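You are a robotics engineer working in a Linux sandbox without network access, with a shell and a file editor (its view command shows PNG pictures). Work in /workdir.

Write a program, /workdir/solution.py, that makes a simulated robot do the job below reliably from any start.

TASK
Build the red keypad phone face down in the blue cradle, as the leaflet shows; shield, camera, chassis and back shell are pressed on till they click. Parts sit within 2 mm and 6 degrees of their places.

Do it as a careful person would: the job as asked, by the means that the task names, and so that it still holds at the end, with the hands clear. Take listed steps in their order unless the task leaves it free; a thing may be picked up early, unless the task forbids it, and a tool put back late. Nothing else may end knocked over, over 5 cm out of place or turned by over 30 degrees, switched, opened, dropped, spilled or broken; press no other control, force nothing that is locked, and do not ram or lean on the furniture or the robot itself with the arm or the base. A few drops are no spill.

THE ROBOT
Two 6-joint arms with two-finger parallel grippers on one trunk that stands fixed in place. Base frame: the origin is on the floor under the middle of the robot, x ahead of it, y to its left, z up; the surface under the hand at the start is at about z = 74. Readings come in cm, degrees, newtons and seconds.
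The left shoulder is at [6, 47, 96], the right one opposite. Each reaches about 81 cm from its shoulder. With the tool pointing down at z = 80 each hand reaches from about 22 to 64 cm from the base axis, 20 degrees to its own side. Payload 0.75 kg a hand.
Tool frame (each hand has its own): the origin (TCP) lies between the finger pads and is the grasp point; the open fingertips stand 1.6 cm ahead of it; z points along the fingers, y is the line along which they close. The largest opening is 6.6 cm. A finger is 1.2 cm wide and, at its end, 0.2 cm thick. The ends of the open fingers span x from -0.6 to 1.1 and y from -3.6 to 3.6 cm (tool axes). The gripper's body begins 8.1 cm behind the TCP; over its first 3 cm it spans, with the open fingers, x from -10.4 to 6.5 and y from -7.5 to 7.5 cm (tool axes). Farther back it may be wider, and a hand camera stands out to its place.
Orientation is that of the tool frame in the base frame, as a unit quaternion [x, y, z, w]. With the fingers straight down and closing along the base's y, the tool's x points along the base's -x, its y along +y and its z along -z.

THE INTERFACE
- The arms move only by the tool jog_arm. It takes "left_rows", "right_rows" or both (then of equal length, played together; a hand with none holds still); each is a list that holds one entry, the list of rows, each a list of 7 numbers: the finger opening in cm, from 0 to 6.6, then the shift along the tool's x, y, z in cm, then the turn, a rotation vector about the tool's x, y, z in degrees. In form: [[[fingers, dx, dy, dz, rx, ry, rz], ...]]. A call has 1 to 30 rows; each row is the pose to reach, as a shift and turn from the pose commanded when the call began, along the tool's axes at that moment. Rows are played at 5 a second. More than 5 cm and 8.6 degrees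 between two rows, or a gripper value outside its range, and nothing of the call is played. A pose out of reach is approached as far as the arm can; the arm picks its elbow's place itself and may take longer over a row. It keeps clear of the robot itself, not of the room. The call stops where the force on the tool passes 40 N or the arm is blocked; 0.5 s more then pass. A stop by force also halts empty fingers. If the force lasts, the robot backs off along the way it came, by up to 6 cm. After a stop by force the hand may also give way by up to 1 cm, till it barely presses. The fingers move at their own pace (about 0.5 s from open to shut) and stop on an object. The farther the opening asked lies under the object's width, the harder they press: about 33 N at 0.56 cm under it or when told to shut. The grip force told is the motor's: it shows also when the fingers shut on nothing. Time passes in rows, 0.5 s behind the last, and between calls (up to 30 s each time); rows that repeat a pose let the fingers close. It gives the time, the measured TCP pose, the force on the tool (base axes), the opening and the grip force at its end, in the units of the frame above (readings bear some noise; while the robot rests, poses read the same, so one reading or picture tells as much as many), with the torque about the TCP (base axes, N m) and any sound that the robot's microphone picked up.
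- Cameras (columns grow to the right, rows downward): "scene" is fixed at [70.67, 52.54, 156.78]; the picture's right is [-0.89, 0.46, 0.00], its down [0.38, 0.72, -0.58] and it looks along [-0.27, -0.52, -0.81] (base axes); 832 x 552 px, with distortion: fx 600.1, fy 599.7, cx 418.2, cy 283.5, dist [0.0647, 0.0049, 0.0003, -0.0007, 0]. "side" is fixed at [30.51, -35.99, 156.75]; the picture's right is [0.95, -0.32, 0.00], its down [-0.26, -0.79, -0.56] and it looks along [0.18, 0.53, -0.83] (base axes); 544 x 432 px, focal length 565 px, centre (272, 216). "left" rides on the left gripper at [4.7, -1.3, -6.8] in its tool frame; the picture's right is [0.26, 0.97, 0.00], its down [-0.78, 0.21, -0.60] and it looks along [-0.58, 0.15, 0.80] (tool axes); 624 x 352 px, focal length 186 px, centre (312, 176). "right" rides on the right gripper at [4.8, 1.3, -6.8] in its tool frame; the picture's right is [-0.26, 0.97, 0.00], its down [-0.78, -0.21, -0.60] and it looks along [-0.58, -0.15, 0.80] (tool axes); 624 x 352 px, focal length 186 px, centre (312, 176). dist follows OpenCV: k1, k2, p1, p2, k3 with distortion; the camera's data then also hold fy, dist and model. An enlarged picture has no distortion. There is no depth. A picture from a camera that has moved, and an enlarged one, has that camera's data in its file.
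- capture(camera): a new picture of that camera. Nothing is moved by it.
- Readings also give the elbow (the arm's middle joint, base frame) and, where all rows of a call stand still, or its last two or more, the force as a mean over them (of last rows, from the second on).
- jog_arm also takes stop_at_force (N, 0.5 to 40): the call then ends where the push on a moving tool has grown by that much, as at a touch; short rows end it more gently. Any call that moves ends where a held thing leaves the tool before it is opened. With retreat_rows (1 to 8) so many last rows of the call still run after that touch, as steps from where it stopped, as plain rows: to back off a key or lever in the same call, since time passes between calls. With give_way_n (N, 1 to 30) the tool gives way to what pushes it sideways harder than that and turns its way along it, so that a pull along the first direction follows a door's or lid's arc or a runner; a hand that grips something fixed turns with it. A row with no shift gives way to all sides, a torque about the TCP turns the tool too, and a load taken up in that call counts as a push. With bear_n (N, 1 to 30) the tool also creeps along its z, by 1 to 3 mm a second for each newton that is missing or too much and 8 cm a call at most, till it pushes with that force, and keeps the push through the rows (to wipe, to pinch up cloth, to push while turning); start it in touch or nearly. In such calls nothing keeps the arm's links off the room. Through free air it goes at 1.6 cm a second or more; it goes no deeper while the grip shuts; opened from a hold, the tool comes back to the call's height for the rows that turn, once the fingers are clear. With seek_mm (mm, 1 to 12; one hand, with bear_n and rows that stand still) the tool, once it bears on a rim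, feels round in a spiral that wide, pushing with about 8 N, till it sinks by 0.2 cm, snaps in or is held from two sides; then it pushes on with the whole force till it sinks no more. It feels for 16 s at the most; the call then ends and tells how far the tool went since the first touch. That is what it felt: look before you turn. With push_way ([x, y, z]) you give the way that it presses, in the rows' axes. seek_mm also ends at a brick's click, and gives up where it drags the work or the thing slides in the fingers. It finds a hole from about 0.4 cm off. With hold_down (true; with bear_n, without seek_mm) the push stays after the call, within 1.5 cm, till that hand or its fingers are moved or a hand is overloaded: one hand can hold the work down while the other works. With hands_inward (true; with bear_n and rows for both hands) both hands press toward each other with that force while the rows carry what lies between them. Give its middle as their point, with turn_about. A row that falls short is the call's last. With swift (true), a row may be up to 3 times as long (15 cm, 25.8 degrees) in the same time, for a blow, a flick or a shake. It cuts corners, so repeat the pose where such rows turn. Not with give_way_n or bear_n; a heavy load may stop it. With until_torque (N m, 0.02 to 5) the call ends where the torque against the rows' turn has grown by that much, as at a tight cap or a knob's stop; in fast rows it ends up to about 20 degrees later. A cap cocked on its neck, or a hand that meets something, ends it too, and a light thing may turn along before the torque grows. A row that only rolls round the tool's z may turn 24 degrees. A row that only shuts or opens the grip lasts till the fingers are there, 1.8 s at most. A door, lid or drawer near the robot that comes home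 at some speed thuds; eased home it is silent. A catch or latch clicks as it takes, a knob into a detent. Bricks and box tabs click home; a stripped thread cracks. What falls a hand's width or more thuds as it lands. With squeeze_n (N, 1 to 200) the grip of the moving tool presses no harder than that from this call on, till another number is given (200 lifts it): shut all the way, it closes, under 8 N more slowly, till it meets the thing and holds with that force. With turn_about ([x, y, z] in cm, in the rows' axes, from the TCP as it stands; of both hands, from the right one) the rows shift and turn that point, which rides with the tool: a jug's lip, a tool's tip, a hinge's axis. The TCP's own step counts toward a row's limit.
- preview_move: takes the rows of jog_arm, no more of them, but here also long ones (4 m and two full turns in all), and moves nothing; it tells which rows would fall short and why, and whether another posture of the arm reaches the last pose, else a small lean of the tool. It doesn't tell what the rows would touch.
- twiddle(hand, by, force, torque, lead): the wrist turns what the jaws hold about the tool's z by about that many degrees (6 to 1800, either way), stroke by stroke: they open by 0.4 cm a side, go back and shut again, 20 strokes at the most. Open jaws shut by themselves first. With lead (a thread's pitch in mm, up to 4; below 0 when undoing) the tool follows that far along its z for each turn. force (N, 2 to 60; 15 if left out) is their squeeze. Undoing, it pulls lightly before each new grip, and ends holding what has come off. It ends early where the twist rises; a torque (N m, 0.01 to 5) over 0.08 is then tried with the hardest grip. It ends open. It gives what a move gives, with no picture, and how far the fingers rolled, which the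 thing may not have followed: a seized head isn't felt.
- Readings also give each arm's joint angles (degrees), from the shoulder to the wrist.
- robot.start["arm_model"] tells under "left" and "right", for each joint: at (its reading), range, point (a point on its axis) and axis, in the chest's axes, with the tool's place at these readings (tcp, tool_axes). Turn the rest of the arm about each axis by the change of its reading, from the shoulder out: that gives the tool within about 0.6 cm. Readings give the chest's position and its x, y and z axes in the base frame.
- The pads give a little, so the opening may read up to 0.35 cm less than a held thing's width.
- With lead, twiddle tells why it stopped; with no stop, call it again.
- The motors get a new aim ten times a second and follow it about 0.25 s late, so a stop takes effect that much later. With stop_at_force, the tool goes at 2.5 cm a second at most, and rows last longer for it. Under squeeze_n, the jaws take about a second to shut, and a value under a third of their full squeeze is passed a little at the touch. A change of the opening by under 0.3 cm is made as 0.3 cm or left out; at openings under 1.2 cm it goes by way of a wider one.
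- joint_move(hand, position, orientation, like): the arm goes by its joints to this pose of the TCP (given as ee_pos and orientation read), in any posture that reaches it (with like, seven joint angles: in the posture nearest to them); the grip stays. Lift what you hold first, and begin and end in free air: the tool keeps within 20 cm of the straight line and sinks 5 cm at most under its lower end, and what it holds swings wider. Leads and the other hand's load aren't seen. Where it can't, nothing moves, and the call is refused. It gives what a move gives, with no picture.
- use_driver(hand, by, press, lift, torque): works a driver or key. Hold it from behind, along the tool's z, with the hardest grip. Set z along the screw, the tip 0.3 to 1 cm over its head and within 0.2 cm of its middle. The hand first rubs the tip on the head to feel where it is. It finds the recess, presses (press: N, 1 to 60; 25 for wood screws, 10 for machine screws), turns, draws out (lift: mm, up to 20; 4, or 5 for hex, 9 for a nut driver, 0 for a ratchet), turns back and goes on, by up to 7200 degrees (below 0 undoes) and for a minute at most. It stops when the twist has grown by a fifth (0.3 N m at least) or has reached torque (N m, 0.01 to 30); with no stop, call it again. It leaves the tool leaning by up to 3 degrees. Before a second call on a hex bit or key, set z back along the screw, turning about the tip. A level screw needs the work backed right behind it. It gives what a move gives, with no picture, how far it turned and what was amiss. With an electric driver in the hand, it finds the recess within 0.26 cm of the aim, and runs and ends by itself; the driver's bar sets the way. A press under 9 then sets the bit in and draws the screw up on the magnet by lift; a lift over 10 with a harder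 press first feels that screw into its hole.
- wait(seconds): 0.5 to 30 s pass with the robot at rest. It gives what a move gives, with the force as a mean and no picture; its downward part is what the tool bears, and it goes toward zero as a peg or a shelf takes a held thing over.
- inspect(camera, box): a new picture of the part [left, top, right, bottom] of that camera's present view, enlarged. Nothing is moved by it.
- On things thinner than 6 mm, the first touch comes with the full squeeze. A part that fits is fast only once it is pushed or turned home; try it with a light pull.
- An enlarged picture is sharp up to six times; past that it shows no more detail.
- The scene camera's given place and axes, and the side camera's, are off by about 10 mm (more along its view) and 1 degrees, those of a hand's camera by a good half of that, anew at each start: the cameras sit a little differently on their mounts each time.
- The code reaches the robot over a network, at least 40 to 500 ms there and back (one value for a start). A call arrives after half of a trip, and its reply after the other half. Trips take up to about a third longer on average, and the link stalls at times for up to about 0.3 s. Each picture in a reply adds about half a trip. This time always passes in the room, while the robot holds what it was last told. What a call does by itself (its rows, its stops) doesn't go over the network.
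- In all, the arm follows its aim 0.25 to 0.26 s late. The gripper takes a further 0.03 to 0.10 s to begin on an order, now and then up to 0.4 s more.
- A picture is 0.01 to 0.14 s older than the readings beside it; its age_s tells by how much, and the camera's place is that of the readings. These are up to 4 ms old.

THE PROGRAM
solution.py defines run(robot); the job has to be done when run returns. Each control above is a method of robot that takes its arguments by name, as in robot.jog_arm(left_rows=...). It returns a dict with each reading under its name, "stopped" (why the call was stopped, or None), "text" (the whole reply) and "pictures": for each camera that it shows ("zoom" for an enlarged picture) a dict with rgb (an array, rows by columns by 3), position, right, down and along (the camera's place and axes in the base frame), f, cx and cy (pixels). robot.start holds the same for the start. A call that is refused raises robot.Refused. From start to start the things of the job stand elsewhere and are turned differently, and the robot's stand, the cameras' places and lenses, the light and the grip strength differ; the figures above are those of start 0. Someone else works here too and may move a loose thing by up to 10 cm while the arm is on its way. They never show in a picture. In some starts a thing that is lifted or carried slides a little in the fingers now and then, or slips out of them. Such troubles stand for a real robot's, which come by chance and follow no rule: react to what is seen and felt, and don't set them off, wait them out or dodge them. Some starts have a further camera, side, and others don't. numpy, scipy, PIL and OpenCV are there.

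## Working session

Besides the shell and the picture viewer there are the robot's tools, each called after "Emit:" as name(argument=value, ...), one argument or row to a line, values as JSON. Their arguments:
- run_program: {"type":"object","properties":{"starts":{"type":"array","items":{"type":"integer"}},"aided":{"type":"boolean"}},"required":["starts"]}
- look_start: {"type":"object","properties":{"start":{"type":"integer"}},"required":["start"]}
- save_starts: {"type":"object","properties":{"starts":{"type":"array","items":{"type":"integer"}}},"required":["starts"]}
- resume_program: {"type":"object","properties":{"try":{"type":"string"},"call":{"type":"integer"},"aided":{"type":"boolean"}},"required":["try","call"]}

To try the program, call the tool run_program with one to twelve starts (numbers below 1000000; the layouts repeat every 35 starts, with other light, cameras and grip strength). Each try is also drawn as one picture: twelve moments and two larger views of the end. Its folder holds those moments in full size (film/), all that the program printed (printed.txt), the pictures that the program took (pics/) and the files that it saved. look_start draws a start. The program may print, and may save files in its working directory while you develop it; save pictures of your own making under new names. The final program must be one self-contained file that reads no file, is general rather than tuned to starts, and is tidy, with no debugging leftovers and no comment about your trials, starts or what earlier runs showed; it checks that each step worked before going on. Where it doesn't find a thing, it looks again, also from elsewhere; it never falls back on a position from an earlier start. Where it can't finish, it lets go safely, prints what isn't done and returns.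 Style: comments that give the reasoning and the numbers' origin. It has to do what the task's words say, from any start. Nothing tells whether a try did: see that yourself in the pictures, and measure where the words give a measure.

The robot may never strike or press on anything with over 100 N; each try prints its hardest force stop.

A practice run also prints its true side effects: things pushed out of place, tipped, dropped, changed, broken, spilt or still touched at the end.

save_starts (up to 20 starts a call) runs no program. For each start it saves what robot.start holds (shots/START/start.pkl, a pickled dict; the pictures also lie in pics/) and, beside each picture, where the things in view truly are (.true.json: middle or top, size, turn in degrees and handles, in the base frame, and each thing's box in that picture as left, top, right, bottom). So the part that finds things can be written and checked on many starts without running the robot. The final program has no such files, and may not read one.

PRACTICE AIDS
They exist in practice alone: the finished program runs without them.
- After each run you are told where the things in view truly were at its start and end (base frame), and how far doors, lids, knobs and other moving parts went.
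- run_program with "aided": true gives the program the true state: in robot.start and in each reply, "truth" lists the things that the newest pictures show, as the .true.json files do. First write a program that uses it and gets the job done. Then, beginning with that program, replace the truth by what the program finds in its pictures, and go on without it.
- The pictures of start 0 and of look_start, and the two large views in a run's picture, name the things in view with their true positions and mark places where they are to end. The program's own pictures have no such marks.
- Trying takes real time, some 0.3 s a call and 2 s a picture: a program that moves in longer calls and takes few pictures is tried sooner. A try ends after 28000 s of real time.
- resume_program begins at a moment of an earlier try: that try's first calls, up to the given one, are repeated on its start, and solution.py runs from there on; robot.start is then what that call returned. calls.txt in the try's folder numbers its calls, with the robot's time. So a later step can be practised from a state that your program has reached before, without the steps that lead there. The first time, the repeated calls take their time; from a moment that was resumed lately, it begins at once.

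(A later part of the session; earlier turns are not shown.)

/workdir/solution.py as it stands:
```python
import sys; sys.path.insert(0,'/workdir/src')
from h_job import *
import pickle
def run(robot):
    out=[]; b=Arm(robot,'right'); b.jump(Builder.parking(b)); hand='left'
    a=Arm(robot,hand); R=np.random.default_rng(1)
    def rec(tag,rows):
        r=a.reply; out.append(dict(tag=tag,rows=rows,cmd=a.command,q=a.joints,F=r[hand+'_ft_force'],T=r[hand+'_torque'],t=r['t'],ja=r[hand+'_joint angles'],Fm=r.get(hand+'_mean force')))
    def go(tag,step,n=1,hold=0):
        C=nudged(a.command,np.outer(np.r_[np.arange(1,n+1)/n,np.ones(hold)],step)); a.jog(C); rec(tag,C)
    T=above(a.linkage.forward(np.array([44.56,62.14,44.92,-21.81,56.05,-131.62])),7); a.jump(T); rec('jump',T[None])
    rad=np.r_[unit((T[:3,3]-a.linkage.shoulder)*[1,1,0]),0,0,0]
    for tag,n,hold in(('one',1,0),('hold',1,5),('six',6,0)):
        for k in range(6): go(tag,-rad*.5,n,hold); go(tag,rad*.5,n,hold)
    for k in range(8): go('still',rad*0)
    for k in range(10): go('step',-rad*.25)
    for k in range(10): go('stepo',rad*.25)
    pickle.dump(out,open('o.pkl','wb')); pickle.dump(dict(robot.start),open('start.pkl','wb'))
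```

```bash
cd /workdir && wc -l src/*.py && cat mk.py
```

```text
   206 src/a_geometry.py
   185 src/b_models.py
   100 src/ba.py
    49 src/boot.py
   172 src/c_vision.py
   279 src/d_arm.py
   117 src/dev.py
   138 src/e_space.py
   309 src/f_scene.py
    37 src/fb.py
   213 src/g_plan.py
   287 src/h_job.py
    73 src/kin.py
     7 src/mv.py
    25 src/plot.py
    10 src/raw.py
     7 src/sheet.py
    11 src/show.py
  2225 total
# usage: mk.py FIRST LAST [state.pkl]  -> dev stub that fits parts FIRST..LAST-1
import sys,os
a,b=sys.argv[1:3]; r=os.path.abspath(sys.argv[3]) if len(sys.argv)>3 else None
open('/workdir/solution.py','w').write(f'''import sys; sys.path.insert(0,'/workdir/src')
import dev
def script(B):
    if {r is None}:
        B.survey(); dev.compare(B)
    for p in B.scene.parts[{a}:{b}]: B.fit(p)
def run(robot): dev.main(robot,script,{r!r})
''')
```

```bash
cd /workdir && cat src/a_geometry.py src/b_models.py
```

```text
import cv2
import numpy as np
from scipy.spatial.transform import Rotation

# ---------------------------------------------------------------- geometry
# Lengths are in cm and angles in degrees. Poses are 4 x 4 matrices; most helpers also take stacks of them.

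UP = np.array([0.0, 0.0, 1.0])
DICE = np.random.default_rng(0)


class Trouble(Exception):
    """A step can't be done; the text says why."""


def pose(axes=np.eye(3), place=(0, 0, 0)):
    T = np.zeros(np.broadcast_shapes(np.shape(axes)[:-2], np.shape(place)[:-1]) + (4, 4))
    T[..., :3, :3], T[..., :3, 3], T[..., 3, 3] = axes, place, 1
    return T


def vector(x, y, z):
    return np.stack(np.broadcast_arrays(x, y, z), -1).astype(float)


def shift(x, y, z):
    return pose(place=vector(x, y, z))


def spin(axis, degrees):
    """A turn about the x, y or z axis (0, 1, 2)."""
    T = pose(place=np.zeros(np.shape(degrees) + (3,)))
    i, j = (axis + 1) % 3, (axis + 2) % 3
    T[..., i, i] = T[..., j, j] = np.cos(np.radians(degrees))
    T[..., j, i] = np.sin(np.radians(degrees))
    T[..., i, j] = -T[..., j, i]
    return T


def inverse(T):
    back = np.swapaxes(T[..., :3, :3], -1, -2)
    return pose(back, -np.einsum("...ij,...j->...i", back, T[..., :3, 3]))


def carry(T, points):
    """One point, or all of a list of points, taken through each pose."""
    points = np.asarray(points, float)
    moved = points @ np.swapaxes(T[..., :3, :3], -1, -2)
    return moved + (T[..., :3, 3] if points.ndim == 1 else T[..., None, :3, 3])


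def turn(vectors):
    """The rotation matrices of rotation vectors."""
    vectors = np.asarray(vectors, float)
    return Rotation.from_rotvec(vectors.reshape(-1, 3), degrees=True).as_matrix().reshape(vectors.shape + (3,))


def turn_vector(R):
    return Rotation.from_matrix(R.reshape(-1, 3, 3)).as_rotvec(degrees=True).reshape(R.shape[:-1])


def nudged(T, step, about=None):
    """T shifted by step[:3] and turned by step[3:] about a point (its origin if none), in outer axes."""
    step = np.asarray(step, float)
    about = T[..., :3, 3] if about is None else about
    R = turn(step[..., 3:])
    return pose(R @ T[..., :3, :3], about + np.einsum("...ij,...j->...i", R, T[..., :3, 3] - about) + step[..., :3])


def difference(T, base):
    """The step that nudges base into T."""
    turning = turn_vector(T[..., :3, :3] @ np.swapaxes(base[..., :3, :3], -1, -2))
    return np.concatenate([T[..., :3, 3] - base[..., :3, 3], turning], -1)


def spread(*deviations):
    """The covariance of independent errors."""
    return np.diag(np.square(np.hstack(deviations).astype(float)))


def lattice(*axes):
    """All combinations of the values, one to a row."""
    return np.stack(np.meshgrid(*axes, indexing="ij"), -1).reshape(-1, len(axes))


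def climb(score, middle, covariance, rounds=6, draws=300):
    """Find a high point of score by drawing candidates and narrowing down on the best tenth each round."""
    for _ in range(rounds):
        trials = DICE.multivariate_normal(middle, covariance, draws, method="eigh")
        trials[0] = middle
        values = score(trials)
        best = np.argsort(-values)[:draws // 10]
        middle = trials[best[:draws // 30]].mean(0)
        covariance = 0.1 * covariance + np.cov(trials[best].T)
    return trials[best[0]], values[best[0]]


def length(v):
    return np.linalg.norm(v, axis=-1)


def unit(v):
    v = np.asarray(v, float)
    return v / np.maximum(length(v), 1e-12)[..., None]


def angle(a, b):
    return np.degrees(np.arccos(np.clip(np.sum(unit(a) * unit(b), -1), -1, 1)))


def heading(T):
    return np.degrees(np.arctan2(T[..., 1, 0] - T[..., 0, 1], T[..., 0, 0] + T[..., 1, 1]))


def tilt(T):
    return angle(T[..., :3, 2], UP)


def wrapped(degrees, period=360):
    return (degrees + period / 2) % period - period / 2


class Solid:
    """A convex body between two polygons with matching corners (anticlockwise seen from above)."""

    def __init__(self, low, high, paint, flat=False, trust=1.0):
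        low, high = np.asarray(low, float), np.asarray(high, float)
        n = len(low)
        self.paint, self.flat, self.trust = paint, flat, trust
        self.corners = np.vstack([low, high])
        self.middle = self.corners.mean(0)
        self.radius = length(self.corners - self.middle).max()
        ring = np.arange(n)
        after, before = (ring + 1) % n, (ring - 1) % n
        sides = unit(np.cross(high[after] - low, high - low[after]))
        ends = [unit(np.cross(p - p.mean(0), p[after] - p.mean(0)).sum(0)) for p in (low, high)]
        self.normals = np.vstack([sides, *ends])
        spots = np.vstack([(low + high[after]) / 2, low.mean(0), high.mean(0)])
        self.normals *= np.sign(np.sum(self.normals * (spots - self.middle), 1))[:, None]
        self.offsets = (self.corners @ self.normals.T).max(0)
        # An edge is two corners and its two faces; a flat marking has only its upper outline.
        self.edges = np.c_[ring + n, after + n, ring, np.full(n, n + 1)]
        if not flat:
            self.edges = np.vstack([self.edges, np.c_[ring, after, ring, np.full(n, n)],
                                    np.c_[ring, ring + n, ring, before]])

    def pierce(self, origin, rays):
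        """For rays from one point: how far each goes till it enters (inf if it misses), and through which face."""
        rate = rays @ self.normals.T
        with np.errstate(divide="ignore", invalid="ignore"):
            reach = (self.offsets - self.normals @ origin) / rate
        entries = np.where(rate < 0, reach, -np.inf)
        face = entries.argmax(1)
        entry = entries[np.arange(len(rays)), face]
        leave = np.where(rate >= 0, reach, np.inf).min(1)
        return np.where((entry < leave) & (entry > 0), entry, np.inf), face

    def clearance(self, points):
        """How far the points lie outside (negative inside); somewhat too little near corners."""
        return (points @ self.normals.T - self.offsets).max(-1)


def oblong(x, y, long, wide, corner=0.0):
    """The outline of a rectangle with its middle at x, y and, if wanted, round corners."""
    outline = []
    for k, (sx, sy) in enumerate(((1, 1), (-1, 1), (-1, -1), (1, -1))):
        for a in np.radians(90 * k + (np.linspace(0, 90, 6) if corner else np.zeros(1))):
            outline.append([x + sx * (long / 2 - corner) + corner * np.cos(a),
                            y + sy * (wide / 2 - corner) + corner * np.sin(a)])
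    return np.array(outline)


def circle(x, y, across):
    a = np.arange(20) * np.pi / 10
    # Corners 0.8 % beyond the circle put the polygon's sides on it on average.
    return np.c_[x + across * 0.504 * np.cos(a), y + across * 0.504 * np.sin(a)]


def prism(outline, bottom, top, paint, upper=None, **more):
    upper = outline if upper is None else upper
    return Solid(np.c_[outline, np.full(len(outline), bottom)], np.c_[upper, np.full(len(upper), top)], paint, **more)


def marking(outline, height, paint, **more):
    return prism(outline, height, height + 0.003, paint, flat=True, **more)


class Thing:
    """Solids that move together; pose is in the frame of the scene, which is the cradle's."""

    def __init__(self, name, solids, at=None):
        self.name, self.solids = name, solids
        self.pose = np.eye(4) if at is None else at
        self.corners = np.vstack([s.corners for s in solids])
        self.low, self.high = self.corners.min(0), self.corners.max(0)
        self.middle, self.size = (self.low + self.high) / 2, self.high - self.low
        self.middles = np.array([s.middle for s in solids])
        self.radii = np.array([s.radius for s in solids])
        self.ends = np.vstack([s.corners[s.edges[:, :2]] for s in solids])
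        self.edge_normals = np.vstack([s.normals[s.edges[:, 2:]] for s in solids])
        self.edge_solid = np.concatenate([np.full(len(s.edges), k) for k, s in enumerate(solids)])
        # Facets of a round wall meet at 18 degrees: such edges show only as the outline.
        self.smooth = np.sum(self.edge_normals[:, 0] * self.edge_normals[:, 1], 1) > 0.9

    def centre(self):
        return carry(self.pose, self.middle)
from a_geometry import *

# ------------------------------------------------------------------ models
# Sizes are in cm, measured in enlarged hand-camera pictures from several sides. Each part's origin is under
# its middle, with x toward the phone's top. The scene's origin is on the table under the cradle's middle.

# Colour of a level face in the usual light, and how far its brightness may stray (metal mirrors the room).
PAINTS = {
    "table": ((151, 152, 147), 0.35), "mat": ((128, 150, 165), 0.3), "blue": ((52, 81, 140), 0.3),
    "red": ((137, 47, 42), 0.3), "green": ((48, 85, 55), 0.3), "grey": ((75, 77, 79), 0.3),
    "black": ((33, 33, 33), 0.45), "chip": ((38, 39, 39), 0.4), "key": ((59, 60, 60), 0.4),
    "finger": ((38, 38, 38), 0.5), "white": ((203, 200, 190), 0.3), "label": ((187, 185, 180), 0.3),
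    "yellow": ((187, 156, 32), 0.3), "gold": ((168, 123, 45), 0.35), "orange": ((163, 119, 16), 0.4),
    "brass": ((142, 106, 39), 0.6), "steel": ((135, 134, 127), 0.7), "guide": ((108, 110, 108), 0.6),
    "glass": ((69, 84, 94), 0.4), "scarlet": ((157, 44, 38), 0.3), "leaf": ((41, 115, 55), 0.3),
    "azure": ((47, 89, 164), 0.35), "hole": ((50, 58, 65), 0.8), "lens": ((33, 33, 37), 0.7)}
SIDES = (1, -1)
MAT, STAND, FILM = 0.4, 1.1, 0.003
# The low blocks on the mats that the parts are laid out on: x, y, length, width.
STANDS = {"housing": (6.5, 10.0, 12.6, 4.2), "display": (-6.0, 26.8, 5.2, 2.8), "keypad": (-6.0, 10.0, 4.4, 3.2),
          "earpiece": (-6.0, 20.75, 1.1, 0.7), "microphone": (-6.0, -18.45, 0.9, 0.7), "board": (6.5, -10.0, 11.6, 3.5),
          "shield": (-6.0, -13.35, 2.0, 1.4), "camera": (4.55, -26.25, 1.4, 0.7), "buzzer": (-6.0, -8.25, 1.4, 0.7),
          "chassis": (6.5, 19.0, 12.6, 4.2), "loudspeaker": (4.5, 26.8, 2.2, 0.8), "lamp": (-6.0, 16.05, 1.4, 0.7),
          "battery": (-6.0, -24.2, 5.6, 2.4), "shell": (6.5, -19.0, 12.6, 4.2)}


def block(x, y, long, wide, bottom, top, paint, corner=0, **more):
    return prism(oblong(x, y, long, wide, corner), bottom, top, paint, **more)


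def disc(x, y, across, bottom, top, paint, **more):
    return prism(circle(x, y, across), bottom, top, paint, **more)


def patch(x, y, long, wide, height, paint, **more):
    return marking(oblong(x, y, long, wide), height, paint, **more)


def spot(x, y, across, height, paint, **more):
    return marking(circle(x, y, across), height, paint, **more)


def frame(outer, inner, bottom, top, paint, **more):
    """A wall between two outlines, as convex pieces."""
    return [prism(np.array([outer[k - 1], outer[k], inner[k], inner[k - 1]]), bottom, top, paint, **more)
            for k in range(len(outer))]


def fence(x, y, long, wide, bottom, top, paint, thick=0.16):
    return frame(oblong(x, y, long + 2 * thick, wide + 2 * thick), oblong(x, y, long, wide), bottom, top, paint, trust=0.3)


def ring(x, y, across, bottom, top, paint):
    return frame(circle(x, y, across + 0.32), circle(x, y, across), bottom, top, paint, trust=0.3)


def bench():
    top = 1.39
    solids = [block(0, 0, 16.364, 8.750, 0, top, "blue", 0.572),
              marking(np.array([[8.079, 0], [7.130, 0.921], [7.128, -0.915]]), top, "white")]
    for a in SIDES:
        solids += [block(a * 6.515, 0, 0.491, 3.203, top, top + 0.362, "guide", trust=0.1),
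                   block(1.983, a * 18.215, 23.562, 23.569, 0, MAT, "mat", 0.796),
                   disc(-1.295, a * 7.402, 0.568, MAT, MAT + 0.065, "steel"),
                   disc(12.838, a * 29.041, 0.567, MAT, MAT + 0.067, "steel")]
        for b in SIDES:
            solids += [block(a * 4.613, b * 3.025, 1.211, 0.456, top, top + 0.357, "guide", trust=0.1),
                       disc(a * 7.427, b * 3.601, 0.561, top, top + 0.094, "steel")]
    return solids + [block(*stand, MAT, STAND, "mat", trust=0.15) for stand in STANDS.values()]


def housing():
    floor = 0.134
    return [*frame(oblong(0, 0, 12.4, 5.4, 0.687), oblong(0, 0, 12.0, 5.0, 0.5), 0, 0.347, "red"),
            *frame(oblong(0, 0, 12.0, 5.0), oblong(-2.901, 0, 3.796, 3.998), 0, floor, "red"),
            patch(2.002, 0, 4.473, 3.484, floor, "glass", trust=0.3),
            *fence(2.008, 0, 5.1, 4.1, floor, floor + 0.2, "red"),
            *fence(5.282, 0, 1.0, 1.9, floor, floor + 0.2, "red"),
            *fence(-5.570, 0, 0.8, 1.3, floor, floor + 0.2, "red"),
            *[patch(5.304, 0.201 * k, 0.403, 0.101, floor, "key") for k in range(-2, 3)],
            spot(-5.592, 0, 0.1, floor, "key"),
            *[solid for x, y in ((5.398, 1.915), (-5.401, 1.824)) for solid in (
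                disc(x, y, 0.596, floor, 0.594, "red", trust=0.3),
                prism(circle(x, y, 0.34), 0.6, 1.0, "red", circle(x, y, 0.15), trust=0.1))],
            *[block(a * 4.850, b * 2.448, 0.6, 0.16, floor, 0.586, "red", trust=0.1) for a in SIDES for b in SIDES],
            *[block(a * 5.949, -1.300, 0.16, 0.5, floor, 0.597, "red", trust=0.1) for a in SIDES]]


def display():
    top = 0.407
    return [block(0, 0, 5.0, 4.0, 0, top, "steel"), patch(-1.85, 0, 1.3, 2.202, top, "orange"),
            patch(0.997, 0, 1.205, 2.605, top, "label", trust=0.3)]


def keypad():
    top, dots = 0.556, {(2, 1): "scarlet", (2, -1): "leaf"}
    return [block(0, 0, 4.2, 4.4, 0.173, top, "white"), block(0, 0, 3.7, 3.9, 0, 0.15, "key", trust=0),
            *[spot(0.753 * i, 1.302 * j, 0.398, top, dots.get((i, j), "key")) for i in range(-2, 3) for j in (-1, 0, 1)]]


def earpiece():
    top = 0.4
    return [block(0, 0, 0.9, 1.8, 0, top, "black"), patch(0, 0, 0.617, 0.914, top, "steel"),
            *[patch(0, a * 0.682, 0.618, 0.178, top, "gold") for a in SIDES]]


def microphone():
    top = 0.39
    return [block(0, 0, 0.7, 1.2, 0, top, "azure"), spot(0, 0, 0.436, top, "gold")]


def board():
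    top = 0.091
    holes = ((5.425, 1.915), (-5.405, 1.811))
    return [block(0, 0, 11.4, 4.7, 0, top, "green"),
            *[solid for x, y in holes for solid in (spot(x, y, 0.600, top, "gold"), spot(x, y, 0.38, top + FILM, "hole", trust=0))],
            *fence(4.826, 0.0, 1.273, 1.280, top, top + 0.178, "black"),
            *ring(-4.705, -1.298, 1.275, top, top + 0.170, "black"),
            prism(oblong(-2.789, 0, 1.472, 2.276), top, top + 0.238, "chip", oblong(-2.833, 0, 1.355, 2.125)),
            block(0.707, 0, 2.627, 1.817, top, top + 0.352, "steel", trust=0.5),
            block(-5.435, 0, 0.545, 0.749, top, top + 0.301, "steel", trust=0.3),
            block(3.215, -0.894, 0.390, 1.193, top, top + 0.312, "black", trust=0.3),
            *[patch(3.159, -0.897 + 0.351 * k, 0.336, 0.225, top + 0.341, "gold", trust=0.5) for k in (-1, 0, 1)]]


def shield():
    top = 0.363
    return [block(0, 0, 1.8, 2.6, 0, top, "steel"),
            *[spot(a * 0.501, 0.601 * k, 0.104, top, "black") for a in SIDES for k in (-1.5, -0.5, 0.5, 1.5)]]


def camera():
    body, top = 0.539, 0.975
    return [block(0, 0, 1.2, 1.2, 0, body, "black"), disc(0, 0, 0.807, body, top - 0.1, "black"),
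            disc(0, 0, 0.681, top - 0.1, top, "black", trust=0.3), spot(0, 0, 0.668, top, "steel", trust=0.5),
            spot(0, 0, 0.492, top + FILM, "lens", trust=0.5)]


def buzzer():
    top = 0.324
    return [disc(0, 0, 1.19, 0, top, "brass"), spot(0, 0, 0.827, top, "chip")]


def chassis():
    top = 0.924
    return [block(0, 0, 12.4, 5.4, 0, top, "grey", 0.689), patch(4.809, 0, 1.494, 1.496, top, "hole", trust=0.3),
            patch(0.208, 0, 3.612, 3.010, top, "label"),
            *[patch(2.965, -0.853 + 0.351 * k, 0.315, 0.213, top, "gold") for k in (-1, 0, 1)],
            *fence(0.408, 0, 5.5, 3.7, top, top + 0.127, "grey"),
            *ring(4.704, 1.612, 1.3, top, top + 0.181, "grey"), *ring(-4.293, 0, 2.1, top, top + 0.172, "grey"),
            *[block(x, a * 2.45, 0.6, 0.15, top, top + 0.2, "grey", trust=0.1) for x in (3.42, -4.02) for a in SIDES]]


def loudspeaker():
    top = 0.488
    return [disc(0, 0, 2.0, 0, top, "black"), spot(0, 0, 1.251, top, "steel")]


def lamp():
    top = 0.534
    return [disc(0, 0, 1.2, 0, top, "white"), spot(0, 0, 0.476, top, "yellow")]


def battery():
    top = 0.524
    return [block(0, 0, 5.4, 3.6, 0, top, "yellow"), patch(2.452, 0, 0.396, 3.510, top, "chip"),
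            patch(-1.983, 0, 0.802, 2.757, top, "label"),
            *[patch(2.517, -0.845 + 0.353 * k, 0.363, 0.226, top + FILM, "gold", trust=0.5) for k in (-1, 0, 1)]]


def shell():
    top = 0.750
    return [block(0, 0, 12.4, 5.4, 0, top, "red", 0.700), spot(4.732, 1.615, 0.741, top, "label"),
            spot(4.827, 0, 1.119, top, "steel"), spot(4.818, 0, 0.841, top + FILM, "chip"),
            *[patch(-4.300 + 0.302 * k, 0, 0.100, wide, top, "key") for k, wide in zip(range(-2, 3), (1.0, 1.6, 1.8, 1.6, 1.0))]]


def finger(side=1):
    """The finger on that side of the tool's y axis, in the tool's frame, with the jaws shut."""
    def section(z):
        back = 1.587 - z
        far, near = -0.187 - 0.361 * back, 0.821 + 0.199 * back
        inner, outer = -0.005 + 0.100 * back, 0.165 + 0.439 * back
        return np.array([[far, side * inner, z], [near, side * inner, z], [near, side * outer, z], [far, side * outer, z]])
    return [Solid(section(-2.5), section(1.602), "finger"), Solid(section(-6.0), section(-2.5), "finger", trust=0)]
```

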